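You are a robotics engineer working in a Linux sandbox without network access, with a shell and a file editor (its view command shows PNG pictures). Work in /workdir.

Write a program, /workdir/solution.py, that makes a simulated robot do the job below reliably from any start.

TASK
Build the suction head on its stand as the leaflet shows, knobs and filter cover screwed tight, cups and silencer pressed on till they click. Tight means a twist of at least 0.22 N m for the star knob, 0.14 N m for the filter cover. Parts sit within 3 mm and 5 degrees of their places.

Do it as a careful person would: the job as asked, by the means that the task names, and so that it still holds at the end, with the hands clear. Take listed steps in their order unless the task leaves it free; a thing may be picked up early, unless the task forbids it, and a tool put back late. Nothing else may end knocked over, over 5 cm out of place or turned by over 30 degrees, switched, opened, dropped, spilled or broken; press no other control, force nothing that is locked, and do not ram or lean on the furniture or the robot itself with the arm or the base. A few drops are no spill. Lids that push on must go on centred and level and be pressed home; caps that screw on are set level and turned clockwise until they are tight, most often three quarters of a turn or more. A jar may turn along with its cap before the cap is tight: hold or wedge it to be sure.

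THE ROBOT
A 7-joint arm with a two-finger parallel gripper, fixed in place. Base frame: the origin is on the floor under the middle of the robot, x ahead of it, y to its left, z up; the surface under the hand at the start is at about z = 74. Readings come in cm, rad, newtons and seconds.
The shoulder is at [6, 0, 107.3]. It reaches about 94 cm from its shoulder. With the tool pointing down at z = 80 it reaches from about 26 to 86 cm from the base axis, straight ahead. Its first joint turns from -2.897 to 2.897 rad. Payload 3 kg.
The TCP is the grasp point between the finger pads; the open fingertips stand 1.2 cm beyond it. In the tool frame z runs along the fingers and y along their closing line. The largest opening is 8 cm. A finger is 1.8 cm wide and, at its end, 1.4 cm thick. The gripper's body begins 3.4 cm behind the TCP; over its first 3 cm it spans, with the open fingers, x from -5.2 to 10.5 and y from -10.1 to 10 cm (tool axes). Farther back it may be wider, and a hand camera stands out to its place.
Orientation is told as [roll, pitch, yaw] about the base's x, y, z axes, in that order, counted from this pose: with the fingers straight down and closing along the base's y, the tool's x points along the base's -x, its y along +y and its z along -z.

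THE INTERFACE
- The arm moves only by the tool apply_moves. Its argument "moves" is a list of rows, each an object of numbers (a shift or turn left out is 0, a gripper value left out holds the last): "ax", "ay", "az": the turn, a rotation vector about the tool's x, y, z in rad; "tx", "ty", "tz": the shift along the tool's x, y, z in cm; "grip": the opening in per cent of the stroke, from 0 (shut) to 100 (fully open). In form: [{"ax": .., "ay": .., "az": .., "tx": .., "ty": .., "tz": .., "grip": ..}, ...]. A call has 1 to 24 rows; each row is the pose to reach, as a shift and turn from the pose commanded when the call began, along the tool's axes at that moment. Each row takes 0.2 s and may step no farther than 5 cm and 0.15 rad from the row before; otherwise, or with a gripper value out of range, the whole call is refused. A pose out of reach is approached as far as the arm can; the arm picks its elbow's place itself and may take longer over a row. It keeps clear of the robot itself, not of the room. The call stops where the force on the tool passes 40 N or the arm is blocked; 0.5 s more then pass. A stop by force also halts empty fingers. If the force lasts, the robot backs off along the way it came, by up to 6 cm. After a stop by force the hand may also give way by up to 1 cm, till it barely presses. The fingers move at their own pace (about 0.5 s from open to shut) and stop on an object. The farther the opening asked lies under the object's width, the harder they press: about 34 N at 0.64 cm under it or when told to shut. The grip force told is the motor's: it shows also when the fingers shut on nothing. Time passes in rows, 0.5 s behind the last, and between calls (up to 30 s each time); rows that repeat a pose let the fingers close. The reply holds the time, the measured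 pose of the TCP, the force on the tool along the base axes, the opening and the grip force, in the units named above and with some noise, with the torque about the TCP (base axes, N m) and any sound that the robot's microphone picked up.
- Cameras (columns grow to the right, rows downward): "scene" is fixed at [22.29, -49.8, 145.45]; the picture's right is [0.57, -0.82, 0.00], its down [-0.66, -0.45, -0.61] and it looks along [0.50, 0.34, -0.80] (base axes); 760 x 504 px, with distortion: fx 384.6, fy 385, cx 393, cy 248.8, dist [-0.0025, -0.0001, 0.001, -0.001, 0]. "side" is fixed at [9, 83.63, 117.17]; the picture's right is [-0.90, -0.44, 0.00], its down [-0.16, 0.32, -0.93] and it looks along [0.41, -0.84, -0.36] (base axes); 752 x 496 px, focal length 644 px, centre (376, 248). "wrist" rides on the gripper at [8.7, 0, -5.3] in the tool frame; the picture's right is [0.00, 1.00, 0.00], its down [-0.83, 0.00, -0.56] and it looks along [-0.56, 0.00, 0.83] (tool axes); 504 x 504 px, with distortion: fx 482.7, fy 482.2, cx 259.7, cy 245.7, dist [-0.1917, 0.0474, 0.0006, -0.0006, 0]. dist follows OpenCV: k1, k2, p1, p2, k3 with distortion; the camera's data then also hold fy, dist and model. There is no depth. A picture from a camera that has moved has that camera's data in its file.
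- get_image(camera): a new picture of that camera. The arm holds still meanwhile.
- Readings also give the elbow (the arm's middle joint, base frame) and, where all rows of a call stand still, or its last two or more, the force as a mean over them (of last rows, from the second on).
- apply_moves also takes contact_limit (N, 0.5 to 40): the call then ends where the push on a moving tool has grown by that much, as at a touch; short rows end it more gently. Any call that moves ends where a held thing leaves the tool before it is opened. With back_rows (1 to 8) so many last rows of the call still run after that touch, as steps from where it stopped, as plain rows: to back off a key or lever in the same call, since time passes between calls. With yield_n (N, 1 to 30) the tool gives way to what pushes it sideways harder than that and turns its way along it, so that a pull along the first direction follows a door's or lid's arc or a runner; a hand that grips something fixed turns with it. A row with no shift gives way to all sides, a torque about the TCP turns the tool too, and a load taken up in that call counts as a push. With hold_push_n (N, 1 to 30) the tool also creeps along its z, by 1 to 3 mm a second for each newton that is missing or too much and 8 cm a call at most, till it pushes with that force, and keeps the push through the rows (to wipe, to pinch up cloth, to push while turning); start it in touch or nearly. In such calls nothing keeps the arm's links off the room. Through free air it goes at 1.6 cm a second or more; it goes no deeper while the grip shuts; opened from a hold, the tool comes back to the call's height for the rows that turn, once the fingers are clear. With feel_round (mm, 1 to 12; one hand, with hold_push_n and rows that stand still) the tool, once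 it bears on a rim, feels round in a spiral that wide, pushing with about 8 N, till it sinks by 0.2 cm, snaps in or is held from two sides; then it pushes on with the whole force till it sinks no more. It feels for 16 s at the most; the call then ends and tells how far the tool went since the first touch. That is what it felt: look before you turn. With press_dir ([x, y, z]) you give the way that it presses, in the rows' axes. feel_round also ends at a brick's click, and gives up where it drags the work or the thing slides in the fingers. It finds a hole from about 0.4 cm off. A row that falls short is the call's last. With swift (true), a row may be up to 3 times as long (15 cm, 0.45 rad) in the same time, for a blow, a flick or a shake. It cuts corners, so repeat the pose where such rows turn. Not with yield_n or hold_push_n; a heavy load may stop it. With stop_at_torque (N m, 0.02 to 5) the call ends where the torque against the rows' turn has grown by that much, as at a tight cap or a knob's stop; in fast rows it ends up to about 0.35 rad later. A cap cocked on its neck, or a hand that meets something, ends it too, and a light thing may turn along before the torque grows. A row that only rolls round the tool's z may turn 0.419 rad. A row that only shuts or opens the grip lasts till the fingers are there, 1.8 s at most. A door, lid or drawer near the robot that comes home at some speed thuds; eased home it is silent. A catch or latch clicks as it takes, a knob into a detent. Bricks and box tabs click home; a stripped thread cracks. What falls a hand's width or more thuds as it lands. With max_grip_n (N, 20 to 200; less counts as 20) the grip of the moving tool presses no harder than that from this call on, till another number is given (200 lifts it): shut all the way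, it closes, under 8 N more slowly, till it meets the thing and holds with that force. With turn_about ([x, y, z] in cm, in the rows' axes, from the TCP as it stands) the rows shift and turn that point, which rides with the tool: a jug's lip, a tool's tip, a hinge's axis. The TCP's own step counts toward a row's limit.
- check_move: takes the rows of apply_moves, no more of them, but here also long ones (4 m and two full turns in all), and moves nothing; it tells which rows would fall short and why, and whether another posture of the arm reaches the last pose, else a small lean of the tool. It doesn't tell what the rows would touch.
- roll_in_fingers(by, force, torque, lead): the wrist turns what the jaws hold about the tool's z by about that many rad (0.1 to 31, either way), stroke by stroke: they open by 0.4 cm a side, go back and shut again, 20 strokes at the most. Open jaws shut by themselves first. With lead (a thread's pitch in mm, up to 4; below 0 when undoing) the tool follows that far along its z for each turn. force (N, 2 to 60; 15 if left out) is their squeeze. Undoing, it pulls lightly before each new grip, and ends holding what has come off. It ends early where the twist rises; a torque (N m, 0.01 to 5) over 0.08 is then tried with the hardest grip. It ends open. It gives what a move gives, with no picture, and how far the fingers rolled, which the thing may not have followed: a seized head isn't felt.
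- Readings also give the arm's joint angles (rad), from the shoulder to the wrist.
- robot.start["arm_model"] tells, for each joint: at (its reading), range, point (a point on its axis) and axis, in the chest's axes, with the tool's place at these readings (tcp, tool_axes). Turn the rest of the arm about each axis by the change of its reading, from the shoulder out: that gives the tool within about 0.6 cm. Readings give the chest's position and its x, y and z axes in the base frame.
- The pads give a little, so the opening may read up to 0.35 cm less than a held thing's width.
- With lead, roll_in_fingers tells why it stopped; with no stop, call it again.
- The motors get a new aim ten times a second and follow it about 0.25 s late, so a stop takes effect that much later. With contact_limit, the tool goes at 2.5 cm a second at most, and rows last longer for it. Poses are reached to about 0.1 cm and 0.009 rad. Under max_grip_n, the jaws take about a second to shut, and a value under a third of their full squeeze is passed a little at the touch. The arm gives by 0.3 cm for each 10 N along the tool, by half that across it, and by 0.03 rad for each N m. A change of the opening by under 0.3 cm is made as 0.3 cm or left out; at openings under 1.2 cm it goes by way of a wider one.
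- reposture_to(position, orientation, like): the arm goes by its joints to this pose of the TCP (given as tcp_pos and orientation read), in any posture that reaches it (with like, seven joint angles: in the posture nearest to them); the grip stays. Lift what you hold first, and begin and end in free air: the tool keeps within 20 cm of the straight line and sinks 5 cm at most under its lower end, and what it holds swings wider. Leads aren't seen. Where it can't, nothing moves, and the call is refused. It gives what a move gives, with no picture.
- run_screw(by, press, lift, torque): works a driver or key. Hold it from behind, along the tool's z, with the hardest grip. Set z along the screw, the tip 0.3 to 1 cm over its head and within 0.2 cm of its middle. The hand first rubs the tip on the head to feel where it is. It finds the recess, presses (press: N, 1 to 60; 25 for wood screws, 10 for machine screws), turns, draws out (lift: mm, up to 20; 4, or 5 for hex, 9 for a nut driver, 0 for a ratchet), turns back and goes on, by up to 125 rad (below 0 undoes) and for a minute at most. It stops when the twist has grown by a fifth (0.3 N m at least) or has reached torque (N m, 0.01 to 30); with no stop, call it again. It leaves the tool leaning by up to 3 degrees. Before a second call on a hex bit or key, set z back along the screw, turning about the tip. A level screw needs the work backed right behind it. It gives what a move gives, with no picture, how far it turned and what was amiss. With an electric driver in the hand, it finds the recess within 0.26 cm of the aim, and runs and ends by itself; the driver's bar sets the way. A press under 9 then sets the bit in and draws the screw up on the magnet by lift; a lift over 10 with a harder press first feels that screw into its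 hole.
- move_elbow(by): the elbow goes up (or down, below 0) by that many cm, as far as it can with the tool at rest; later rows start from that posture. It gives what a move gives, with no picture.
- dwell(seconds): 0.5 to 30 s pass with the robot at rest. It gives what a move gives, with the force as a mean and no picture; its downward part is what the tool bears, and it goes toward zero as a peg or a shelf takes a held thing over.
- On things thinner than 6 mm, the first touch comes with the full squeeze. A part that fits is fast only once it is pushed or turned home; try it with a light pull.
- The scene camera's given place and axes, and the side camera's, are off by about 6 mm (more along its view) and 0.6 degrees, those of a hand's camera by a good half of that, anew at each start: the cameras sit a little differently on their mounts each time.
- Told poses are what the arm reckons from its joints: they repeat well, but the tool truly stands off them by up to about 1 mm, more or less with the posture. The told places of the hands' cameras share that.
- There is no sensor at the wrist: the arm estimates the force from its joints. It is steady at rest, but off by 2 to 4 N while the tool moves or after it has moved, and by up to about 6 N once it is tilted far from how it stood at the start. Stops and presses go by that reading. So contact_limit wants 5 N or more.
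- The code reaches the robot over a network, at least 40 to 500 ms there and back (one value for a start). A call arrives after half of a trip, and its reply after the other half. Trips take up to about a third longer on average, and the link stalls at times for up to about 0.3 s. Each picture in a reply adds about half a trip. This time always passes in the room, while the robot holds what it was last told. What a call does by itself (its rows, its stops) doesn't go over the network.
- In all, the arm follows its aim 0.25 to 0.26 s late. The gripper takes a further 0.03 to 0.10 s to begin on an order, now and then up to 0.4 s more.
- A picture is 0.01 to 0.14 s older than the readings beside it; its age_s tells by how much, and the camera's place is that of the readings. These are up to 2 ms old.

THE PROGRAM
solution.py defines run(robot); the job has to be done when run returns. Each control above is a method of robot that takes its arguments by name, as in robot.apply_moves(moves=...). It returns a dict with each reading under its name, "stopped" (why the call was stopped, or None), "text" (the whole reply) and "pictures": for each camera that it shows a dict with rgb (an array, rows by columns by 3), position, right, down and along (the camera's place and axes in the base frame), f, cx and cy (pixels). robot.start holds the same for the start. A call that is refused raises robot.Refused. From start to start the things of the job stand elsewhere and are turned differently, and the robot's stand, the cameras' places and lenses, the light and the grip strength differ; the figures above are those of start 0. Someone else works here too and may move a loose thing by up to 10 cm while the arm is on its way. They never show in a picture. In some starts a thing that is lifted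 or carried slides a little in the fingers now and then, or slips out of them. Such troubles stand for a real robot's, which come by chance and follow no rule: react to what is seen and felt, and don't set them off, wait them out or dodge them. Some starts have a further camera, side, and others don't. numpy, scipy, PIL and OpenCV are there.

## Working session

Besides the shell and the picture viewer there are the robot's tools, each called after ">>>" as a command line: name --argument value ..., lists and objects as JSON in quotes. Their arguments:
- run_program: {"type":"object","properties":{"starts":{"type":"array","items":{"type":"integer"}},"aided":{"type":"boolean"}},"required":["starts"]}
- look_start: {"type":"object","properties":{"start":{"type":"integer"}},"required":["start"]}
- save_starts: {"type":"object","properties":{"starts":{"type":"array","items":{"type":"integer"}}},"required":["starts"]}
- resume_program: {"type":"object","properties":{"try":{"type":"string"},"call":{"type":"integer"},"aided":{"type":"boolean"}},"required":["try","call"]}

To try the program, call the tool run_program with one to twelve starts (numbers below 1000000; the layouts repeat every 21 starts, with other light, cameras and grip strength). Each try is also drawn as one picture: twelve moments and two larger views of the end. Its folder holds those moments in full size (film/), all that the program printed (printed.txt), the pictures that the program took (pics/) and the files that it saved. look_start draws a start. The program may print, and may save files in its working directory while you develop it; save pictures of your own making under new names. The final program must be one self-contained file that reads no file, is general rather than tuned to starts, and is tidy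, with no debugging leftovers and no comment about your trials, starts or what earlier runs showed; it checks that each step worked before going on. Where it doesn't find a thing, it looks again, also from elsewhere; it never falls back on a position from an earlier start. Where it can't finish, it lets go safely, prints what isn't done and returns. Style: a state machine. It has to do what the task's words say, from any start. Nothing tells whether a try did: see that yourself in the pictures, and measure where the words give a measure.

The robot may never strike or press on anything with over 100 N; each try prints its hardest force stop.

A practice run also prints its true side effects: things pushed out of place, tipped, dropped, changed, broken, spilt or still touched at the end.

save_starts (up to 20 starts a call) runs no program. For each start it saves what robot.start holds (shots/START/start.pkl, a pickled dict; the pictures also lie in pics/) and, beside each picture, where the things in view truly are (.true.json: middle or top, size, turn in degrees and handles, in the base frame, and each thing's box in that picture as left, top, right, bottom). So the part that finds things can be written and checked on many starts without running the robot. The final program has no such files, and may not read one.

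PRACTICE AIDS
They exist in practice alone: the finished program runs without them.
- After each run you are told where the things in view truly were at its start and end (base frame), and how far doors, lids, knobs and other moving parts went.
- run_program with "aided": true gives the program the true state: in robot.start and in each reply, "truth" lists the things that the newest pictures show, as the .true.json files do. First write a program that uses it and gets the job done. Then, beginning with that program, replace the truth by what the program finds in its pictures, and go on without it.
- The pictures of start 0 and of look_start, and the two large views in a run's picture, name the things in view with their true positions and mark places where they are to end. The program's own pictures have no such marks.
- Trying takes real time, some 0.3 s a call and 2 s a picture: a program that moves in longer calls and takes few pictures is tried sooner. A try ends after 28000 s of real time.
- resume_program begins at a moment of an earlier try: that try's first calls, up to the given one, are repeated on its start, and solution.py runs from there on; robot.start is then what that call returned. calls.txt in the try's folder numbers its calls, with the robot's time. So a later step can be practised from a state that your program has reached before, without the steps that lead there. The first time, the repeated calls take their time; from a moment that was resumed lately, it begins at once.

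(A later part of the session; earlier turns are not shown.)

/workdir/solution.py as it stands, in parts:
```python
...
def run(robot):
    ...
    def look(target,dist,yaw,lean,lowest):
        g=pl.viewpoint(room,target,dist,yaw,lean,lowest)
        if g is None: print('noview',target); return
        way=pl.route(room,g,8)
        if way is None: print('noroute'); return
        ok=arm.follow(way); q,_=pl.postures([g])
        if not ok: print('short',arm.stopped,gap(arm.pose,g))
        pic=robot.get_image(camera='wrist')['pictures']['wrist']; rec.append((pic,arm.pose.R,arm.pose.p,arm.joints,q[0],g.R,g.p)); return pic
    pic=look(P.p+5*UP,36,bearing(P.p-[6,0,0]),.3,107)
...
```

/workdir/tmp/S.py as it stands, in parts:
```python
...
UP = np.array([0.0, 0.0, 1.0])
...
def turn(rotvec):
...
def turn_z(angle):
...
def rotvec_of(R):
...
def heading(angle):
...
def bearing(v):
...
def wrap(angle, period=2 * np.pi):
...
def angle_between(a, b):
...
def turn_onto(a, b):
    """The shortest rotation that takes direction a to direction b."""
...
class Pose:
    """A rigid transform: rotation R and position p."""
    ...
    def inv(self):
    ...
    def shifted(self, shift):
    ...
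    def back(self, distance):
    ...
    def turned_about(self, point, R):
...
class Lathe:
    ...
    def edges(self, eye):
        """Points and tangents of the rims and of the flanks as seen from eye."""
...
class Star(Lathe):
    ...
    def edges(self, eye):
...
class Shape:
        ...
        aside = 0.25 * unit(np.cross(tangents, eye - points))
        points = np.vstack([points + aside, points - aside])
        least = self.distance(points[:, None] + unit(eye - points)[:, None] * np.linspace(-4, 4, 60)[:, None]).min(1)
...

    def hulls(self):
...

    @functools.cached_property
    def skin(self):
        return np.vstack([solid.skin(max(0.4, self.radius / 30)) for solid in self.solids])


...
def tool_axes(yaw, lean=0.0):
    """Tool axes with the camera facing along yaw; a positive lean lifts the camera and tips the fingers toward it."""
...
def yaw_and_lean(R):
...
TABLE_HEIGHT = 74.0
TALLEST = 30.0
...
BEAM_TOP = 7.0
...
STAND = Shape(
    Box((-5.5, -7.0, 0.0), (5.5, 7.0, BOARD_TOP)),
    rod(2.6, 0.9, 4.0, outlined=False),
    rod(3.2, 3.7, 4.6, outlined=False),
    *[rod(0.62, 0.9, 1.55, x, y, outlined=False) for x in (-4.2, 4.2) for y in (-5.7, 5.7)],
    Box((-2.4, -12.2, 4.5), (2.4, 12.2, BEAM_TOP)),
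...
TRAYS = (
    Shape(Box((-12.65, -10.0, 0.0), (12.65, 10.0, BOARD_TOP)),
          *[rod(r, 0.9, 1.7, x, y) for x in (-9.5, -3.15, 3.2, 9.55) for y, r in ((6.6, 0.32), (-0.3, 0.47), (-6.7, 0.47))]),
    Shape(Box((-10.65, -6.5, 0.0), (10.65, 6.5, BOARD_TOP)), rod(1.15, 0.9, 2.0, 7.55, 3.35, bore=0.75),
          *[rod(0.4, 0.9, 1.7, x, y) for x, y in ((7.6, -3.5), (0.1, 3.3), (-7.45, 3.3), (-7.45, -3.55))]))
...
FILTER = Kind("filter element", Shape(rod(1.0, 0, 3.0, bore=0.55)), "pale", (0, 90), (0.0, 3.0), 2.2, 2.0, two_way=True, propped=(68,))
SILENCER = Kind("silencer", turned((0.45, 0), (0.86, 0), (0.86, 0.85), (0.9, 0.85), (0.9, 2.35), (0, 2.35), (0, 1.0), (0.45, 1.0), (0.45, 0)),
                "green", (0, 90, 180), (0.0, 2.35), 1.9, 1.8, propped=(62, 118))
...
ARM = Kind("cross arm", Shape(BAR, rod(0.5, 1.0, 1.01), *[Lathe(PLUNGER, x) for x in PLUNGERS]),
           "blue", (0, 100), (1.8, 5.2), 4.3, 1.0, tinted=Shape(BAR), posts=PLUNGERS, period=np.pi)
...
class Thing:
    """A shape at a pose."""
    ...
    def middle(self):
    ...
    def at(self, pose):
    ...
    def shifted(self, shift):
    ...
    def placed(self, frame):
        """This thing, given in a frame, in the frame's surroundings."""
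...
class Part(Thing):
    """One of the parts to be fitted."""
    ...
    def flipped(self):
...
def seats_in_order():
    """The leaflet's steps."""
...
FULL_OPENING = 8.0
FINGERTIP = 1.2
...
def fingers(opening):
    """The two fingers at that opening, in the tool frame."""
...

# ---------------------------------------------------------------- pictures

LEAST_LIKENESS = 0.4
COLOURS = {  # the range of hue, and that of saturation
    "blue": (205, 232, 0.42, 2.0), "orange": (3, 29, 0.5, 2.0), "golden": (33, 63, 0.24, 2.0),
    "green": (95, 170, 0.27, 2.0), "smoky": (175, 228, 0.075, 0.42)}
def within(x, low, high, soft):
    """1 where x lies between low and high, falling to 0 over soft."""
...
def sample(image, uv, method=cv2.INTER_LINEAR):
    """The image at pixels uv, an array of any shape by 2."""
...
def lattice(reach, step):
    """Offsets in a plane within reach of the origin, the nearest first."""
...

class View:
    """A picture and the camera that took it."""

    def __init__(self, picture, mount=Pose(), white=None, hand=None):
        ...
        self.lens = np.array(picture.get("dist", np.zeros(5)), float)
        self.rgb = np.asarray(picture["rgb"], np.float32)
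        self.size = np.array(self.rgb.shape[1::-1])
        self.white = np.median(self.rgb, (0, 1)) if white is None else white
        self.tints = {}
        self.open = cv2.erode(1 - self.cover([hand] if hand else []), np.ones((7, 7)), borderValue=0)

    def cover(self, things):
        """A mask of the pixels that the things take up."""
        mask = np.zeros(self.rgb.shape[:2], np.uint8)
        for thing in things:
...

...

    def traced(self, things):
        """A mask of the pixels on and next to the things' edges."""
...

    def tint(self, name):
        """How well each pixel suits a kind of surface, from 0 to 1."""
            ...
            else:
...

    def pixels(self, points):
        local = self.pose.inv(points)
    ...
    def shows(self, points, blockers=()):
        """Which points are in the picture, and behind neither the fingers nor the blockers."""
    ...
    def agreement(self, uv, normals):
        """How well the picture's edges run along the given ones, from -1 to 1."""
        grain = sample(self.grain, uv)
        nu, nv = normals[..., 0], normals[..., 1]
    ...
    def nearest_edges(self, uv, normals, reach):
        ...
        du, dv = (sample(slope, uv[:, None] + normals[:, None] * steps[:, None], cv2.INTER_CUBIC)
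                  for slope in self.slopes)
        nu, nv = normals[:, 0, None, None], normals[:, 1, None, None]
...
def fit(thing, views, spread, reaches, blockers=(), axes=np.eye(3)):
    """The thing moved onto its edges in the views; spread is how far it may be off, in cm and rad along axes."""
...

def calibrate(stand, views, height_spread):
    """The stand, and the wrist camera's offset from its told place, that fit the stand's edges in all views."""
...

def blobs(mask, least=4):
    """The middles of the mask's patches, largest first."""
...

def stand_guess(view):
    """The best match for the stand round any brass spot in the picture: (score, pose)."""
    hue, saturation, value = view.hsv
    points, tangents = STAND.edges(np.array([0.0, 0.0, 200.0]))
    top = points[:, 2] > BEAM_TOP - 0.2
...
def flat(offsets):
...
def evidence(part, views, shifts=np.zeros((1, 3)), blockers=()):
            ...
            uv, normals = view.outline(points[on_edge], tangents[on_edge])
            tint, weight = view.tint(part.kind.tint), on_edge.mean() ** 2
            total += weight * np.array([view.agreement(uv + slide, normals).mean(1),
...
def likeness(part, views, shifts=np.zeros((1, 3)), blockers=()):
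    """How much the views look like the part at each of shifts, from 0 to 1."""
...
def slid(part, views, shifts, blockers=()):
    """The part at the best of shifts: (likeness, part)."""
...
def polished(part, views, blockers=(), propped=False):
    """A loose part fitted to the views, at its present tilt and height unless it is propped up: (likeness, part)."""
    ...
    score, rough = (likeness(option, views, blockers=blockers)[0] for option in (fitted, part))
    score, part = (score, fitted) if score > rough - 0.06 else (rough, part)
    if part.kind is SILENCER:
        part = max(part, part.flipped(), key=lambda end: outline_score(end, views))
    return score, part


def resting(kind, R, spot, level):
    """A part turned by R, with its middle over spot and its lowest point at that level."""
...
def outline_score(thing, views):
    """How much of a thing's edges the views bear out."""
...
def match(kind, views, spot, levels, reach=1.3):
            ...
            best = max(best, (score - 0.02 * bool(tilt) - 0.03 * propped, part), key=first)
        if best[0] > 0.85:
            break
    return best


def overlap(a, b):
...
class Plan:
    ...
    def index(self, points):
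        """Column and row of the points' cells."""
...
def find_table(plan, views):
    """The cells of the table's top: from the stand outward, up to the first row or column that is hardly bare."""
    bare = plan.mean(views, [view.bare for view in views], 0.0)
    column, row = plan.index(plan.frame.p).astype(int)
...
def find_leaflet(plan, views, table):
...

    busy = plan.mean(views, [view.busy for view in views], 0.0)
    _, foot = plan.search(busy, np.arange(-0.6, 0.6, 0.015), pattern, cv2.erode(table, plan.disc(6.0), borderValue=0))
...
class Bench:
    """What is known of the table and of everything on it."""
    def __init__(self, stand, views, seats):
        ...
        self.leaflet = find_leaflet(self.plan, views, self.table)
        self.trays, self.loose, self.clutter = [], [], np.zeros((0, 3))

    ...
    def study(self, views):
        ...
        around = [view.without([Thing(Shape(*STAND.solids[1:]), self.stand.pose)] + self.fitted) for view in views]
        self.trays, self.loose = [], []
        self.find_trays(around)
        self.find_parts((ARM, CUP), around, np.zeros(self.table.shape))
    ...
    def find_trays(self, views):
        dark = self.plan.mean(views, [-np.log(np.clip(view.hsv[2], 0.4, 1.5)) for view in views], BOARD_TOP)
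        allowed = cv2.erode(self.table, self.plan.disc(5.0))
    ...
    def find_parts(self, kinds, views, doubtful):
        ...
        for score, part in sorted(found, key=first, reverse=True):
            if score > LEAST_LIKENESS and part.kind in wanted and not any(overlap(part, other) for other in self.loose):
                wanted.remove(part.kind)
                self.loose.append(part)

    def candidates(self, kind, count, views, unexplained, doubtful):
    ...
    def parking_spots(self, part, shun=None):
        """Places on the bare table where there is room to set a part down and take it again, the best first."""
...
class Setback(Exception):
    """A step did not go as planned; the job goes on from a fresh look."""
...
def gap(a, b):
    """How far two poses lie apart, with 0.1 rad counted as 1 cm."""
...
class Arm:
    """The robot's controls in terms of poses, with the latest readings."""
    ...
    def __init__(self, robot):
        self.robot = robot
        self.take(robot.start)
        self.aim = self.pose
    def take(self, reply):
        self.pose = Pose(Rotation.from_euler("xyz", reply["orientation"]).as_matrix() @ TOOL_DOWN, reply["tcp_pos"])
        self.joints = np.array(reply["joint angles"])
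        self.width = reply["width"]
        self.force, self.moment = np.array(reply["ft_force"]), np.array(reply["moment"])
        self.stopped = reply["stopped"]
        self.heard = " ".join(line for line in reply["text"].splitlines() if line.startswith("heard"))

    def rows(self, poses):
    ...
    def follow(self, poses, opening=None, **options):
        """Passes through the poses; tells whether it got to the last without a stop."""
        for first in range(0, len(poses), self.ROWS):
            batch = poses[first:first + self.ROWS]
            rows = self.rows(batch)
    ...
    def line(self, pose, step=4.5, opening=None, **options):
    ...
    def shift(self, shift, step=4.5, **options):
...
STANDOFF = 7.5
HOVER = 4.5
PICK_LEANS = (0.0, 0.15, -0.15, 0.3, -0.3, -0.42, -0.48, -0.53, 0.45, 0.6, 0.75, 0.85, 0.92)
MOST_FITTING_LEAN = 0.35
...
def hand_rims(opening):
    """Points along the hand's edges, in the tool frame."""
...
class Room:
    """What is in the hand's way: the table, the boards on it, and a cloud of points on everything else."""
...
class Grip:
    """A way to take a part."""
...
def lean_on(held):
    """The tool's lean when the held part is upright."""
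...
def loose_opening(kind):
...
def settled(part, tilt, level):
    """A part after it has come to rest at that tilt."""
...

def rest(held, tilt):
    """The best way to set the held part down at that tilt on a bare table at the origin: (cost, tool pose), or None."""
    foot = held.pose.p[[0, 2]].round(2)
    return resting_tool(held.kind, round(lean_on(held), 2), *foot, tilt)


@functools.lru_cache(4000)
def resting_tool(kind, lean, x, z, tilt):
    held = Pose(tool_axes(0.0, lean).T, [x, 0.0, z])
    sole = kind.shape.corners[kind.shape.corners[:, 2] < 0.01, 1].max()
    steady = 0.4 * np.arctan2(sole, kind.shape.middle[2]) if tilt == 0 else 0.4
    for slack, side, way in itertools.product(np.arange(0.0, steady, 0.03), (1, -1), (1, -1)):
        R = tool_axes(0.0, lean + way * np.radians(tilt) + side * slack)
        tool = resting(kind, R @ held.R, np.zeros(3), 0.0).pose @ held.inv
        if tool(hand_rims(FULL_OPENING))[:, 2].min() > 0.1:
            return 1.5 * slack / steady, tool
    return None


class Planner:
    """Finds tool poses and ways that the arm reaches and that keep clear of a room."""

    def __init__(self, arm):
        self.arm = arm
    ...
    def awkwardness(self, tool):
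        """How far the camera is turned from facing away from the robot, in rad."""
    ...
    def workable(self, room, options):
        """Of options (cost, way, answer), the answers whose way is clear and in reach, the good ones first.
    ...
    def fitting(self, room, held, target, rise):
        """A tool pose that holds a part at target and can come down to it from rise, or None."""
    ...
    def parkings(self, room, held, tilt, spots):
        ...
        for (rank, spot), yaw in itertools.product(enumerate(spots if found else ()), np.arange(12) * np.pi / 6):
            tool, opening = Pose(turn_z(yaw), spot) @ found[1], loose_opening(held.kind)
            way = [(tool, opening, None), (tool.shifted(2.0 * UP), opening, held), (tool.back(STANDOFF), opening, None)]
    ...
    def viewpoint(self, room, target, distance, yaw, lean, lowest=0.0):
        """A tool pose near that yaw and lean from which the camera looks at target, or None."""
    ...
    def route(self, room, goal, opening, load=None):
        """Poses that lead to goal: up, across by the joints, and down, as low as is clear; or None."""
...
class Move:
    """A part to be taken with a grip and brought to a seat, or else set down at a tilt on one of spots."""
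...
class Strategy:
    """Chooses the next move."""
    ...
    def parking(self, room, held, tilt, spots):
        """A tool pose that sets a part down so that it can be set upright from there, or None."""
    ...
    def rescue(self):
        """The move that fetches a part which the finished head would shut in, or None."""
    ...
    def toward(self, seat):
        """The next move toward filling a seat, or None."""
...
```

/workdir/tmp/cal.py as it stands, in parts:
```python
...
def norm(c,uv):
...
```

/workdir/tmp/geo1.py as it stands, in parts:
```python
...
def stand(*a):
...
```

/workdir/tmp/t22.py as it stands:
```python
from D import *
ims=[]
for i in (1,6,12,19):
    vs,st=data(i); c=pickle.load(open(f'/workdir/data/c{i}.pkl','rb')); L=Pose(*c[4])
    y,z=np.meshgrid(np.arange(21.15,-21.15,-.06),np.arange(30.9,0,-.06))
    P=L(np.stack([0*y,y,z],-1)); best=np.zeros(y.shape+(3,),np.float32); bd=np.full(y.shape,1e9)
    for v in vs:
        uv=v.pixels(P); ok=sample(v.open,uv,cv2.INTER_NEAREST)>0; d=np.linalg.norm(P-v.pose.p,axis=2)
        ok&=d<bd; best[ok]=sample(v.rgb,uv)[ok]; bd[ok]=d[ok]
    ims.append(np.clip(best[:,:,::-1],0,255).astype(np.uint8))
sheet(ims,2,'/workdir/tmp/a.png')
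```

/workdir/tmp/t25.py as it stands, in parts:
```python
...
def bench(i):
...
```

```bash
cd /workdir; python3 - <<'E'
s=open('src/d_vision.py').read()
a=s.index('class View:'); b=s.index('    def cover(self, things)')
c=s.index('    @functools.cached_property\n    def hsv'); d=s.index('    def traced(')
e=s.index('    def tint(self, name)'); f=s.index('    def pixels(self, points)')
photo='''class Photo:
    """A picture's pixels and what is worked out from them; white is the colour of the bare table."""

    def __init__(self, rgb, white):
        self.rgb = np.asarray(rgb, np.uint8)
        self.white = np.float32(np.median(self.rgb, (0, 1)) if white is None else white)

    @functools.lru_cache(4)
    def hsv(self):
        return cv2.split(cv2.cvtColor(cv2.GaussianBlur(self.rgb / self.white, (0, 0), 0.7), cv2.COLOR_RGB2HSV))

    @functools.lru_cache(10)
    def slopes(self):
        tone = np.sqrt(self.rgb / self.white + 0.03) * 256
        return cv2.Scharr(tone, -1, 1, 0) / 32, cv2.Scharr(tone, -1, 0, 1) / 32

    @functools.lru_cache(16)
    def grain(self):
        """Cosine and sine of twice the edges' direction, scaled from 0 on plain ground to 1 on a clear edge."""
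        du, dv = self.slopes()
        mean = np.full((1, 3), 1 / 3)
        x, y = (cv2.GaussianBlur(cv2.transform(image, mean), (0, 0), 0.7) for image in (du * du - dv * dv, 2 * du * dv))
        scale = cv2.magnitude(x, y) + 12.0
        return cv2.merge([x / scale, y / scale])

    @functools.lru_cache(50)
    def busy(self):
        return cv2.GaussianBlur(cv2.magnitude(*cv2.split(self.grain())), (0, 0), 1.0)

    @functools.lru_cache(50)
    def bare(self):
        """A mask of the wide stretches of plain grey."""
        plain = ((self.busy() < 0.45) & (self.hsv()[1] < 0.13)).astype(np.uint8)
        plain = cv2.morphologyEx(plain, cv2.MORPH_OPEN, np.ones((9, 9)))
        _, labels, stats, _ = cv2.connectedComponentsWithStats(plain)
        return plain & (stats[:, 4] > 6000)[labels]

    @functools.lru_cache(50)
    def tint(self, name):
        """How well each pixel suits a kind of surface, from 0 to 1."""
        hue, saturation, value = self.hsv()
        if name in COLOURS:
            low, high, least, most = COLOURS[name]
            return within(hue, low, high, 6) * within(saturation, least, most, min(0.6 * least, 0.15))
        grey = within(saturation, -1, 0.2, 0.1)
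        if name == "dark":
            return grey * within(value, -1, 0.8, 0.45)
        if name == "pale":
            return grey * (0.15 + 0.85 * within(value / cv2.blur(value, (71, 71)), 1.15, 9, 0.2))
        detail = cv2.GaussianBlur(np.abs(value - cv2.GaussianBlur(value, (0, 0), 1.6)), (0, 0), 1.3)
        return grey * within(detail, 0.028, 9, 0.025)


'''
head=s[a:b].replace('''        self.rgb = np.asarray(picture["rgb"], np.float32)
        self.size = np.array(self.rgb.shape[1::-1])
        self.white = np.median(self.rgb, (0, 1)) if white is None else white
        self.tints = {}
''','''        self.photo = Photo(picture["rgb"], white)
''').replace("A picture and the camera that took it.","A photo and the camera that took it.")
s=s[:a]+photo+head+s[b:c]+s[d:e]+s[f:]
s=s.replace("np.zeros(self.rgb.shape[:2], np.uint8)","np.zeros(self.photo.rgb.shape[:2], np.uint8)")
s=s.replace("sample(self.grain, uv)","sample(self.photo.grain(), uv)").replace("for slope in self.slopes)","for slope in self.photo.slopes())")
s=s.replace("hue, saturation, value = view.hsv\n","hue, saturation, value = view.photo.hsv()\n")
s=s.replace('''def blobs(''','''def table_colour(stand, views):
    """The colour of the table round the stand."""
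    ring = stand.pose([[x, y, 0.0] for x in range(-16, 17) for y in range(-20, 21) if abs(x) > 7])
    return np.median([np.median(sample(view.photo.rgb, view.pixels(ring[view.shows(ring)])), 0) for view in views], 0)


def blobs(''')
open('src/d_vision.py','w').write(s)
s=open('src/d_vision2.py').read()
s=s.replace("view.tint(","view.photo.tint(").replace("view.bare","view.photo.bare()").replace("view.busy","view.photo.busy()").replace("view.hsv[2]","view.photo.hsv()[2]")
s=s.replace('''    score, part = (score, fitted) if score > rough - 0.06 else (rough, part)
    if part.kind is SILENCER:
        part = max(part, part.flipped(), key=lambda end: outline_score(end, views))
    return score, part
''','''    return (score, fitted) if score > rough - 0.06 else (rough, part)


def relocated(part, views, reach, blockers=()):
    """A loose part found again within reach of where it was: (likeness, part)."""
    _, part = slid(part, views, flat(lattice(reach, 0.1)), blockers)
    return polished(part, views, blockers, propped=min(abs(np.degrees(part.tilt) - tilt) for tilt in part.kind.tilts) > 8)


def right_way_round(part, views):
    """The part, or the same turned end for end if its two ends have like outlines and the views show that."""
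    return max(part, part.flipped(), key=lambda end: outline_score(end, views)) if part.kind is SILENCER else part
''')
s=s.replace('''        if best[0] > 0.85:
            break
    return best
''','''        if best[0] > 0.85:
            break
    return best[0], right_way_round(best[1], views)
''')
s=s.replace('''        self.trays, self.loose, self.clutter = [], [], np.zeros((0, 3))''','''        self.trays, self.loose, self.doubts, self.clutter = [], [], [], np.zeros((0, 3))''')
s=s.replace('''        self.trays, self.loose = [], []
''','''        self.trays, self.loose, self.doubts = [], [], []
''')
s=s.replace('''            if score > LEAST_LIKENESS and part.kind in wanted and not any(overlap(part, other) for other in self.loose):
                wanted.remove(part.kind)
                self.loose.append(part)
''','''            if part.kind in wanted and not any(overlap(part, other) for other in self.loose):
                if score > LEAST_LIKENESS:
                    wanted.remove(part.kind)
                    self.loose.append(part)
                if score > 0.2 and (score < 0.62 or part.tilt > 0.1):
                    self.doubts.append(part.middle)
''')
open('src/d_vision2.py','w').write(s)

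s=open('src/f_plan.py').read()
old=s[s.index('def rest(held'):s.index('class Planner:')]
s=s.replace(old,'''def rest(held, tilt):
    """The best lean of the tool for setting the held part down at that tilt: (cost, lean), or None."""
    return resting_lean(held.kind, round(lean_on(held), 2), *held.pose.p[[0, 2]].round(2), tilt)


@functools.lru_cache(4000)
def resting_lean(kind, upright, x, z, tilt):
    held = Part(kind, Pose(tool_axes(0.0, upright).T, [x, 0.0, z]))
    sole = kind.shape.corners[kind.shape.corners[:, 2] < 0.01, 1].max()
    steady = 0.4 * np.arctan2(sole, kind.shape.middle[2]) if tilt == 0 else 0.4
    for slack, side, way in itertools.product(np.arange(0.0, steady, 0.03), (1, -1), (1, -1)):
        lean = upright + way * np.radians(tilt) + side * slack
        if abs(lean) < 1.2 and setting_down(held, tool_axes(0.0, lean), np.zeros(3))(hand_rims(FULL_OPENING))[:, 2].min() > 0.1:
            return 1.5 * slack / steady, lean
    return None


def setting_down(held, R, spot):
    """The tool pose with axes R at which the held part touches the table at spot."""
    return resting(held.kind, R @ held.pose.R, spot, spot[2]).pose @ held.pose.inv


''')
s=s.replace("tool, opening = Pose(turn_z(yaw), spot) @ found[1], loose_opening(held.kind)","tool, opening = setting_down(held, tool_axes(yaw, found[1]), spot), loose_opening(held.kind)")
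s=s.replace("HOVER = 4.5","HOVER = 3.0")
open('src/f_plan.py','w').write(s)

s=open('src/e_arm.py').read()
s=s.replace("for first in range(0, len(poses), self.ROWS):\n            batch = poses[first:first + self.ROWS]","for start in range(0, len(poses), self.ROWS):\n            batch = poses[start:start + self.ROWS]")
s=s.replace('''        self.heard = " ".join(line for line in reply["text"].splitlines() if line.startswith("heard"))
''','''        self.heard += " ".join(line for line in reply["text"].splitlines() if line.startswith("heard"))
''').replace('''        self.robot = robot
        self.take''','''        self.robot, self.heard = robot, ""
        self.take''')
s+='''
    def creep(self, goal, way, stages, point, limit):
        """Feels its way to goal, through stages that lie so many cm from it along way; tells whether it met nothing.

        At each stage it makes up for how far a point that rides with the tool has strayed from its line."""
        bias = np.zeros(3)
        for distance in stages:
            stage = goal.shifted(distance * way)
            step = 0.5 if distance > 1.5 + stages[-2] else 0.15
            if not self.line(stage.shifted(bias), step, contact_limit=limit):
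                return False
            error = stage(point) - self.pose(point)
            bias += error - way * (error @ way)
        return True
'''
open('src/e_arm.py','w').write(s)
E
cat > src/g_job.py <<'E'
# ---------------------------------------------------------------- the job

CRUISE = TALLEST + 3.0          # height of the TCP over the table while the room is not known
THREAD_PITCH = 0.125
MOST_SETBACKS = 25


def centred(held):
    """A part in the tool frame after the pads have closed on it."""
    contact = min((held.pose([post, 0.0, held.kind.hold]) for post in held.kind.posts), key=np.linalg.norm)
    pose = held.pose.turned_about(contact, turn_onto(held.pose.axis, held.pose.axis * [1, 0, 1]))
    return held.at(pose.shifted([0.0, -contact[1], 0.0]))


def carried_along(tool, before, after):
    """The tool pose that keeps to a part when that goes from one pose to another, with no needless twist."""
    R = turn_onto(before.pose.axis, after.pose.axis)
    if before.kind is ARM:
        twist = wrap(bearing(after.pose.inv.R @ R @ before.pose.R[:, 0]), np.pi)
        R = turn(-twist * after.pose.axis) @ R
    return tool.turned_about(before.middle, R).shifted(after.middle - before.middle)


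class Job:
    """The state machine. Each state does one step, checks it, and returns the next state."""

    def __init__(self, robot):
        self.robot = robot
        self.arm = Arm(robot)
        self.planner = Planner(self.arm)
        self.seats = seats_in_order()
        self.mount, self.white = Pose(), None
        self.stand = self.bench = self.strategy = None
        self.views = []
        self.move = self.held = self.way_out = self.tool = None
        self.surveys = self.setbacks = self.tries = 0
        self.rescued = False

    def run(self):
        state = self.find_stand
        while state:
            try:
                state = state()
            except (Setback, self.robot.Refused) as trouble:
                print(f"Setback in {state.__name__}: {trouble}")
                self.setbacks += 1
                if state == self.give_up:
                    break
                state = self.recover if self.setbacks < MOST_SETBACKS else self.give_up
        undone = [seat.kind.name for seat in self.seats if not seat.done]
        print("Not done: " + ", ".join(undone) if undone else "The suction head is built.")

    # ------------------------------------------------------------ means that the states share

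    @property
    def seat(self):
        return next((seat for seat in self.seats if not seat.done), None)

    @property
    def holding(self):
        kind = self.held and self.held.kind
        return bool(kind) and kind.width - kind.give < self.arm.width < kind.width + 0.2

    def room(self):
        return self.bench.room() if self.bench else Room(TABLE_HEIGHT)

    def picture(self):
        picture = self.robot.get_image(camera="wrist")["pictures"]["wrist"]
        return View(picture, self.mount, self.white, Thing(fingers(round(self.arm.width, 1)), self.arm.pose))

    def travel(self, goal, opening=None):
        """Goes to goal through free air, and sets the fingers on the way."""
        way = self.planner.route(self.room(), goal, max(self.arm.width, opening or 0.0), self.held)
        if way is None:
            raise Setback("there is no clear way")
        self.way_out = None
        arrived = self.arm.follow(way, opening)
        if self.held and not self.holding:
            raise Setback(f"the {self.held.kind.name} has slipped out")
        if not arrived:
            raise Setback(f"the arm fell short ({self.arm.stopped})")

    def look(self, target, distance, swing=0.0, lean=0.3, lowest=CRUISE):
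        """Adds a view of target; swing turns the camera off the direction from the robot's shoulder."""
        room, yaw = self.room(), bearing(target - self.planner.kinematics.shoulder) + swing
        goal = self.planner.viewpoint(room, target, distance, yaw, lean, room.level + lowest)
        if goal and self.planner.route(room, goal, FULL_OPENING):
            self.travel(goal, FULL_OPENING)
            self.views.append(self.picture())

    def withdraw(self):
        if self.way_out:
            self.arm.line(self.way_out, 1.5)
        self.way_out = None

    def let_go(self):
        self.arm.grip(loose_opening(self.held.kind))
        self.held = None

    def blockers(self, *left_out):
        return [thing for thing in [self.stand, *self.bench.fitted, *self.bench.loose] if thing not in left_out]

    def over_seat(self, seat, height, opening):
        """The clearest tool pose that points straight down at that height over a seat."""
        top, room = self.bench.seated(seat, height).pose.p, self.room()
        tools = [Pose(tool_axes(bearing(self.stand.pose.R[:, 0]) + yaw), top) for yaw in np.arange(4) * np.pi / 2]
        options = [(self.planner.awkwardness(tool), [(tool.back(0.5), opening, None)], tool) for tool in tools]
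        for tool in self.planner.workable(room, options):
            return tool
        raise Setback(f"the hand can't get at the {seat.kind.name}")

    # ------------------------------------------------------------ states: finding things

    def find_stand(self):
        self.arm.shift(UP * max(0.0, TABLE_HEIGHT + CRUISE - self.arm.pose.p[2]))
        cameras = [name for name in self.robot.start["pictures"] if name != "wrist"]
        guesses = [stand_guess(View(self.robot.get_image(camera=name)["pictures"][name])) for name in cameras]
        spots = [pose.p for score, pose in sorted(guesses, key=first, reverse=True) if score > 0.3]
        spots += [reach * heading(angle) + TABLE_HEIGHT * UP for reach in (58, 42, 72) for angle in (0.7, 0.3, -0.1, 1.1, -0.5, -0.9)]
        for spot in spots:
            self.views = []
            self.look(spot + 5.0 * UP, 36.0)
            for score, pose in map(stand_guess, self.views):
                if score > 0.36:
                    self.stand = Thing(STAND, pose)
                    return self.survey
        raise Setback("the stand is nowhere to be seen")

    def survey(self):
        """Looks the table over from above, a little differently each time."""
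        self.views, shift = [], 4.0 * np.sin(2.4 * self.surveys)
        for row, x in enumerate((-13.0, 3.0, 19.0)):
            for y in np.linspace(-48.0, 48.0, 6)[::(-1) ** row]:
                self.look(self.stand.pose([x + 0.5 * shift, y + shift, 0.0]), 40.0, swing=0.12 * shift)
        self.surveys += 1
        if self.bench is None:
            self.adjust(0.4)
            self.bench = Bench(self.stand, self.views, self.seats)
        return self.circle_stand

    def adjust(self, height_spread):
        near = [view for view in self.views if view.shows(self.stand.pose([[0.0, 0.0, BEAM_TOP]]))[0]]
        if len(near) < 2:
            raise Setback("too few views show the stand")
        self.stand, self.mount = calibrate(self.stand, near, height_spread)
        self.white = table_colour(self.stand, near)
        for view in self.views:
            view.pose, view.photo = view.told @ self.mount, Photo(view.photo.rgb, self.white)

    def circle_stand(self):
        facing = bearing(self.stand.pose.R[:, 0]) - bearing(self.stand.pose.p - self.planner.kinematics.shoulder)
        for x, z, swing, lean in ((0, 5, -1.2, 0.45), (-3, 3, 0.0, -0.2), (0, 5, 1.2, 0.15), (0, 5, 2.2, 0.6), (3, 3, np.pi, -0.1)):
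            self.look(self.stand.pose([x, 0.0, z]), 28.0, facing + swing, lean, lowest=16.0)
        return self.study if self.strategy else self.touch_stand

    def touch_stand(self):
        """Feels how high the beam is, which pins down the camera's place on the hand as well."""
        self.adjust(0.4)
        tools = [Pose(self.stand.pose.R @ tool_axes(yaw), self.stand.pose([0.0, 5.6, BEAM_TOP + FINGERTIP]))
                 for yaw in (np.pi / 2, -np.pi / 2)]
        tool = min(tools, key=self.planner.awkwardness)
        self.travel(tool.back(5.0), 0.0)
        self.way_out = self.arm.aim
        if self.arm.creep(tool, UP, (2.5, 1.0, -1.0), np.zeros(3), 6.0):
            raise Setback("the beam is not where it seemed to be")
        self.stand = self.stand.shifted(UP * (self.arm.pose.p[2] - tool.p[2]))
        self.withdraw()
        self.adjust(0.01)
        self.bench = Bench(self.stand, self.views, self.seats)
        self.strategy = Strategy(self.planner, self.bench)
        return self.study

    def study(self):
        """Finds the parts in the views, with a closer look at those that are in doubt."""
        self.bench.study(self.views)
        doubts = self.bench.doubts[:8]
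        for spot, swing in itertools.product(sorted(doubts, key=bearing), (-0.8, 0.8)):
            self.look(spot, 22.0, swing, lean=0.1, lowest=10.0)
        if doubts:
            self.bench.study(self.views)
        self.views, self.rescued = [], False
        return self.choose

    # ------------------------------------------------------------ states: moving a part

    def choose(self):
        seat = self.seat
        if seat is None:
            return self.inspect
        if seat.part:
            return self.screw if seat.twist else self.press
        self.move = None if self.rescued else self.strategy.rescue()
        self.rescued = self.move is None
        self.move = self.move or self.strategy.toward(seat)
        self.tries += 1
        if self.move is None:
            raise Setback(f"no {seat.kind.name} is in sight and within reach")
        return self.approach

    def approach(self):
        """Comes close to the part and looks whether it is still there."""
        grip = self.move.grip
        self.travel(grip.tool.back(STANDOFF), grip.opening)
        view, blockers = self.picture(), self.blockers(self.move.part)
        if view.shows(grip.part.edges(view.pose.p)[0], blockers).mean() > 0.35:
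            score, part = relocated(grip.part, [view], 0.7, blockers)
            if score < LEAST_LIKENESS:
                raise Setback(f"the {part.kind.name} is not where it was")
            self.move.grip = Grip(part, carried_along(grip.tool, grip.part, part), grip.opening)
        return self.grasp

    def grasp(self):
        grip = self.move.grip
        self.way_out = grip.tool.back(STANDOFF)
        self.arm.line(self.way_out)
        self.arm.creep(grip.tool, -grip.tool.axis, (3.5, 1.5, 0.0), np.zeros(3), 7.0)
        if gap(self.arm.pose, grip.tool) > 0.5:
            raise Setback(f"the fingers met something on the way to the {grip.part.kind.name}")
        self.arm.grip(0.0)
        self.held = centred(grip.part.placed(self.arm.pose.inv))
        if not self.holding:
            self.let_go()
            raise Setback(f"the fingers did not get the {grip.part.kind.name} right")
        self.bench.loose.remove(self.move.part)
        self.arm.shift(0.15 * UP)
        self.withdraw()
        if not self.holding:
            raise Setback(f"the {self.held.kind.name} has slipped out")
        return self.carry if self.move.seat else self.park

    def look_at_load(self, view):
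        """Finds out how the part sits in the fingers by now."""
        score, self.held = in_hand(self.held, self.arm.pose, view)
        if score < 0.25:
            raise Setback(f"the {self.held.kind.name} sits badly in the fingers")

    def park(self):
        """Sets the held part down on the table."""
        move = self.move
        self.look_at_load(self.picture())
        tool = self.strategy.parking(self.room(), self.held, move.tilt, move.spots)
        if tool is None:
            raise Setback(f"there is no place to set the {self.held.kind.name} down")
        self.travel(tool.shifted(HOVER * UP))
        self.arm.creep(tool, UP, (1.2, -0.4), np.zeros(3), 5.0)
        if not self.holding:
            raise Setback(f"the {self.held.kind.name} has slipped out")
        part = settled(self.held.placed(self.arm.pose), move.tilt, self.bench.level)
        self.let_go()
        self.way_out = self.arm.aim.back(STANDOFF)
        self.withdraw()
        view = self.picture()
        score, part = relocated(part, [view], 2.5)
        if score < LEAST_LIKENESS:
            raise Setback(f"the {part.kind.name} did not stay as it was set down")
        self.bench.loose.append(part if move.tilt % 180 else right_way_round(part, [view]))
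        return self.choose

    def carry(self):
        seat = self.move.seat
        rise = seat.entry - seat.rest + HOVER
        tool = self.planner.fitting(self.room(), self.held, self.bench.seated(seat, seat.rest).pose, rise)
        if tool is None:
            raise Setback(f"the {seat.kind.name} can't be fitted as it is held")
        self.travel(tool.shifted(rise * UP))
        self.tries = 0
        return self.align

    def align(self):
        """Brings the held part right over its seat, by a picture that shows both."""
        seat, view = self.move.seat, self.picture()
        self.look_at_load(view)
        load = self.held.placed(self.arm.pose)
        carrier = self.bench.carrier(seat)
        carrier = fit(carrier, [view], [0.2, 0.2, 0.005, 1e-4, 1e-4, 0.08 if carrier.shape is ARM.shape else 1e-4],
                      (16, 6, 3, 2), self.blockers(carrier) + [load])
        if seat.carrier:
            seat.carrier.part = carrier
        self.tool = carried_along(self.arm.pose, load, Part(seat.kind, carrier.pose @ Pose(p=[seat.x, seat.y, seat.rest])))
        self.way_out = self.tool.shifted((seat.entry - seat.rest + HOVER) * UP)
        self.tries += 1
        if self.tries > 6 or abs(lean_on(self.held)) > MOST_FITTING_LEAN + 0.15:
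            raise Setback(f"the {seat.kind.name} does not go on as it is held")
        far = gap(self.arm.pose, self.way_out) > 1.0
        self.arm.line(self.way_out, 1.5)
        return self.align if far else self.insert

    def insert(self):
        seat, foot = self.move.seat, self.held.pose.p
        depth = seat.entry - seat.rest

        def short():
            return (self.arm.pose(foot) - self.tool(foot))[2] > min(0.5 * depth, 0.3)

        self.arm.heard = ""
        self.arm.creep(self.tool, UP, (depth + 1.5, depth + 0.8, depth + 0.25, -0.2), foot, 6.0)
        if short() and self.holding:
            self.arm.follow([self.arm.aim] * 3, hold_push_n=8.0, feel_round=4.0, press_dir=list(-UP @ self.arm.aim.R))
        if short() and self.holding:
            self.arm.shift((self.tool(foot) - self.arm.pose(foot))[2] * UP, 0.15, contact_limit=8.0)
        if not self.holding:
            raise Setback(f"the {seat.kind.name} has slipped out")
        if short():
            self.withdraw()
            return self.align
        return self.release

    def release(self):
        """Lets go of the part and looks whether it sits in its place."""
        seat = self.move.seat
        part = self.held.placed(self.arm.pose)
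        self.let_go()
        self.withdraw()
        seated = self.bench.seated(seat, seat.rest)
        score, part = relocated(seated, [self.picture()], 0.3, self.blockers(self.bench.carrier(seat)))
        if score < 0.2:
            raise Setback(f"the {seat.kind.name} is not in its place")
        seat.part = part if seat.kind is ARM else seated
        seat.done = not seat.twist and (not seat.clicks or "snap" in self.arm.heard)
        return self.choose

    # ------------------------------------------------------------ states: fastening

    def screw(self):
        """Turns a part clockwise, stroke by stroke, until it has held out against the twist twice running."""
        seat, arm = self.seat, self.arm
        opening, sweep = loose_opening(seat.kind), 4.6
        top = self.bench.seated(seat, seat.rest).pose([0.0, 0.0, seat.kind.hold + 0.2])
        start = Pose(tool_axes(bearing(top - self.planner.kinematics.shoulder) + 3.05), top)
        self.travel(start.back(4.0), opening)
        turned, held_out = 0.0, 0
        for _ in range(25):
            sunk = min(turned * THREAD_PITCH / (2 * np.pi), seat.rest - seat.home)
            self.way_out = arm.aim.shifted(4.0 * UP)
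            if not arm.creep(start.back(-sunk), UP, (0.0, 0.0), np.zeros(3), 8.0):
                raise Setback(f"the fingers met something at the {seat.kind.name}")
            arm.grip(0.0)
            if not seat.kind.width - seat.kind.give < arm.width < seat.kind.width + 0.2:
                arm.grip(opening)
                seat.part = None
                raise Setback(f"the {seat.kind.name} is not in its place")
            gripped, step = arm.aim, 0.08 if held_out else 0.2
            arm.follow([gripped @ Pose(turn_z(angle)) for angle in np.arange(step, sweep + 0.01, step)],
                       hold_push_n=4.0, stop_at_torque=seat.twist + 0.12)
            stroke = (bearing(gripped.R[:, 1]) - bearing(arm.pose.R[:, 1]) + 0.5) % (2 * np.pi) - 0.5
            held_out = (held_out + 1 if stroke < 0.8 else 1) if arm.stopped else 0
            turned += stroke
            arm.grip(opening)
            if held_out == 2:
                self.way_out = arm.aim.shifted(4.0 * UP)
                self.withdraw()
                seat.part, seat.done = self.bench.seated(seat, seat.home), True
                return self.choose
            arm.follow([start.back(-sunk) @ Pose(turn_z(angle)) for angle in np.linspace(stroke, 0.0, int(stroke / 0.35) + 2)])
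        raise Setback(f"the {seat.kind.name} does not get tight")

    def press(self):
        """Presses a part on with the shut fingertips until it clicks."""
        seat = self.seat
        tool = self.over_seat(seat, seat.rest + seat.kind.shape.corners[:, 2].max() + FINGERTIP, 0.0)
        self.travel(tool.back(2.5), 0.0)
        self.way_out, self.arm.heard = self.arm.aim, ""
        for force in (24.0, 33.0):
            if "snap" not in self.arm.heard:
                self.arm.line(tool.back(0.8), 0.5)
                self.arm.creep(tool, UP, (0.4, -2.0), np.zeros(3), force)
        self.withdraw()
        if "snap" not in self.arm.heard:
            raise Setback(f"the {seat.kind.name} did not click")
        seat.part, seat.done = self.bench.seated(seat, seat.home), True
        return self.choose

    # ------------------------------------------------------------ states: ending and starting over

    def inspect(self):
        self.views = []
        for swing in (-1.0, 1.0):
            self.look(self.stand.pose([0.0, 0.0, 11.0]), 32.0, swing, lean=0.0, lowest=24.0)
        return None

    def recover(self):
        """Backs away, sets down what it holds, and has a fresh look."""
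        if self.held and not self.holding:
            self.held = None
        self.withdraw()
        if self.held:
            part = self.held.placed(self.arm.pose)
            for tilt in part.kind.tilts:
                if rest(self.held, tilt):
                    self.move = Move(part, None, tilt=tilt, spots=self.bench.parking_spots(part))
                    return self.park
        return self.survey if self.stand else self.find_stand

    def give_up(self):
        self.withdraw()
        return None


def run(robot):
    Job(robot).run()
E
python3 - <<'E'
s=open('/workdir/src/d_vision2.py').read()
s=s.replace('''def resting(kind, R''','''def in_hand(held, tool, view):
    """A held part, given in the tool frame, as the view shows it: (likeness, part)."""
    yaw = 0.05 if held.kind.period else 1e-4
    part = fit(held.placed(tool), [view], [0.1, 0.05, 0.005, 1e-4, 0.02 * (held.kind is ARM) + 1e-4, yaw], (12, 5, 3, 2), axes=tool.R)
    return likeness(part, [view])[0], part.placed(tool.inv)


def resting(kind, R''')
open('/workdir/src/d_vision2.py','w').write(s)
E
mkdir -p dev; cat > dev/harness.py <<'E'
# ---- development harness (never part of the final program)
import time as _time, pickle as _pickle, os as _os, sys as _sys, resource as _res, traceback as _tb
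cv2.setNumThreads(1)
np.set_printoptions(precision=2, suppress=True, linewidth=200)
_CFG = dict(resume=None, stop_after=None, most=None)
#CFG#
_G = globals()
_STATIC = {}
for _n in ('STAND', 'LEAFLET', 'EJECTOR', 'FILTER', 'SILENCER', 'COVER', 'ARM', 'KNOB', 'SPRING', 'COLLAR', 'CUP'):
    _STATIC[_n] = _G[_n]
    if hasattr(_G[_n], 'shape'): _STATIC[_n + '.shape'] = _G[_n].shape
_STATIC.update(T0=TRAYS[0], T1=TRAYS[1])
for _n in ('Pose', 'Thing', 'Part', 'Seat', 'Bench', 'Plan', 'Move', 'Grip', 'View', 'Photo'): _STATIC['c' + _n] = _G[_n]
_IDS = {id(v): k for k, v in _STATIC.items()}
class _P(_pickle.Pickler):
    def persistent_id(self, o): return _IDS.get(id(o))
class _U(_pickle.Unpickler):
    def persistent_load(self, k): return _STATIC[k]
def _dump(o, f):
    with open(f, 'wb') as h: _P(h, 2).dump(o)
def _load(f):
    return _U(open(f, 'rb')).load()
_S = dict(calls=0, clock=0.0, truth=[], log=None, n=0, pic=None)
def _log(*a):
    if _S['log']: print('%4d %6.1f' % (_S['calls'], _S['clock']), *a, file=_S['log'], flush=True)
class _Robot:
    def __init__(self, r): self.r = r; self.start = r.start; self.Refused = r.Refused
    def __getattr__(self, name):
        f = getattr(self.r, name)
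        def call(**k):
            _S['calls'] += 1
            rep = f(**k); _S['clock'] = rep.get('clock', _S['clock'])
            if 'truth' in rep: _S['truth'] = rep['truth']
            if name == 'get_image': _S['pic'] = rep['pictures'].get('wrist')
            else:
                opts = {a: b for a, b in k.items() if a not in ('moves', 'press_dir')}
                heard = [l for l in rep['text'].splitlines() if l.startswith('heard')]
                _log('      .', name[:5], len(k.get('moves', ())), opts or '', np.array(rep['tcp_pos']), 'F', np.array(rep['ft_force']).round(0), 'Mz %.2f w %.2f' % (rep['moment'][2], rep['width']), 'q', np.array(rep['joint angles']).round(1), rep['stopped'] or '', *heard)
                if 'feel_round' in k: _log(rep['text'].replace('\n', ' | ')[:600])
            return rep
        return call
def _near(part):
    T = [t for t in _S['truth'] if part.kind.name.split()[-1] in t['name']]
    if not T: return ''
    t = min(T, key=lambda t: np.linalg.norm(part.middle - t['centre']))
    return 'true-est %s tilt %s' % (np.array(t['centre']) - part.middle, t.get('tilt'))
def _show(p): return '%s %s t%.0f' % (p.kind.name, p.middle, np.degrees(angle_between(p.pose.axis, UP)))
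def _spy(name, after):
    f = _G[name]
    def g(*a, **k):
        r = f(*a, **k); after(r, *a, **k); return r
    _G[name] = g
def _keep(tag, *o):
    if _S['log']: _dump((o, _S['truth']), '%s_%04d.pk' % (tag, _S['calls']))
def _a1(r, part, views, *a):
    _log('    relocated %.2f' % r[0], _show(r[1]), 'moved', r[1].middle - part.middle, _near(r[1])); _keep('rel', part, views, *a)
def _a2(r, held, tool, view):
    _log('    in_hand %.2f' % r[0], r[1].kind.name, 'foot', r[1].pose.p, 'change', r[1].pose.p - held.pose.p, rotvec_of(r[1].pose.R @ held.pose.R.T), _near(r[1].placed(tool))); _keep('hand', held, tool, view)
_spy('relocated', _a1); _spy('in_hand', _a2)
_spy('calibrate', lambda r, *a: _log('    calibrate', len(a[1]), r[0].pose.p, 'mount', r[1].p, rotvec_of(r[1].R) * 1000))
_spy('stand_guess', lambda r, *a: _log('    guess %.2f' % r[0], r[1].p))
_study = Bench.study
def _study2(self, views):
    t = _time.process_time(); _keep('study', self, views) if _CFG.get('keep_study', True) else 0; _study(self, views)
    _log('    study %d views %.0fs trays %d doubts %d' % (len(views), _time.process_time() - t, len(self.trays), len(self.doubts)), len(self.loose), 'of', sum(not s.part for s in self.seats), '; '.join(_show(p) for p in self.loose if p.tilt > .1))
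Bench.study = _study2
_FIELDS = [k for k in ('seats mount white stand bench move held way_out tool surveys setbacks tries rescued').split()]
def _wrap(name):
    f = getattr(Job, name)
    def g(self):
        if name == 'choose':
            _dump({k: v for k, v in vars(self).items() if k not in ('robot', 'arm', 'planner', 'strategy', 'views')}, 'state_%04d.pk' % _S['calls'])
            if _CFG['stop_after'] is not None and sum(s.done for s in self.seats) >= _CFG['stop_after']: return None
        _log(name.upper(), 'cpu %.0f mem %d' % (_time.process_time(), _res.getrusage(0).ru_maxrss / 1000) if name == 'choose' else '')
        try: r = f(self)
        except Exception as e:
            _log('!!!', name, repr(e), '' if isinstance(e, Setback) else _tb.format_exc()); raise
        if name == 'choose' and r == self.approach:
            m = self.move; _log('  >>', _show(m.part), 'to', 'seat' if m.seat else 'table %d' % m.tilt, 'yaw/lean', np.array(yaw_and_lean(m.grip.tool.R)), 'open', m.grip.opening)
        if name == 'align':
            s = self.move.seat; _log('    target', self.tool(self.held.pose.p), 'vs stand', self.stand.pose.inv(self.tool(self.held.pose.p)))
        if name == 'insert' and r == self.release: _log('    foot-target', self.arm.pose(self.held.pose.p) - self.tool(self.held.pose.p))
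        return r
    g.__name__ = name; setattr(Job, name, g)
for _n, _f in list(vars(Job).items()):
    if callable(_f) and _f.__code__.co_argcount == 1 and not _f.__code__.co_flags & 4 and _n not in ('run', 'room', 'picture', 'withdraw', 'let_go'): _wrap(_n)
def run(robot):
    global MOST_SETBACKS
    _S['log'] = open('log.txt', 'w'); job = Job(_Robot(robot))
    if _CFG['most']: MOST_SETBACKS = _CFG['most']
    if _CFG['resume']:
        f = _CFG['resume']; vars(job).update(_load(f)); job.strategy = Strategy(job.planner, job.bench); _S['calls'] = int(f[-7:-3]); job.find_stand = job.choose
    job.run(); _log('END', sum(s.done for s in job.seats), 'setbacks', job.setbacks)
E
cat > build.py <<'E'
import glob,sys
src='\n\n'.join(open(f).read().rstrip('\n')+'\n' for f in sorted(glob.glob('/workdir/src/*.py')))
h=open('/workdir/dev/harness.py').read()
open('/workdir/tmp/S.py','w').write(src)
open('/workdir/tmp/H.py','w').write(src+h)
if len(sys.argv)>1:
    open('/workdir/solution.py','w').write(src if sys.argv[1]=='final' else src+'\n\n'+h.replace('#CFG#','_CFG.update(%s)'%(sys.argv[2] if len(sys.argv)>2 else '')))
E
sed -i 's/v\.rgb/v.photo.rgb/g' tmp/D.py tmp/t16.py tmp/t22.py; python3 build.py dev "most=2"; python3 -c "import solution"; cd tmp; python3 t10.py 21; python3 t11.py 21; python3 t25.py 21
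```

```text
21 2 20 40 21s
21: cro[85 84 |18] cup[90 89 89 89 |0] sil[78(t90) |0] eje[90 |0] col[89 88 83 74 |0] fil[67 |0] sta[75 74 |30] fil[69 |19] spr[78 73 69 60 |0] 
21 22s P sile 90>90(-0.15>-0.15 s0.00) P sile 89>0(-0.48>0.94 s0.15) cros(0.30>0.30) spri(0.15>0.15) coll(0.30>0.30) P coll 0>0(0.60>0.60 s0.00) P cup 0>0(0.75>0.75 s0.00)
```

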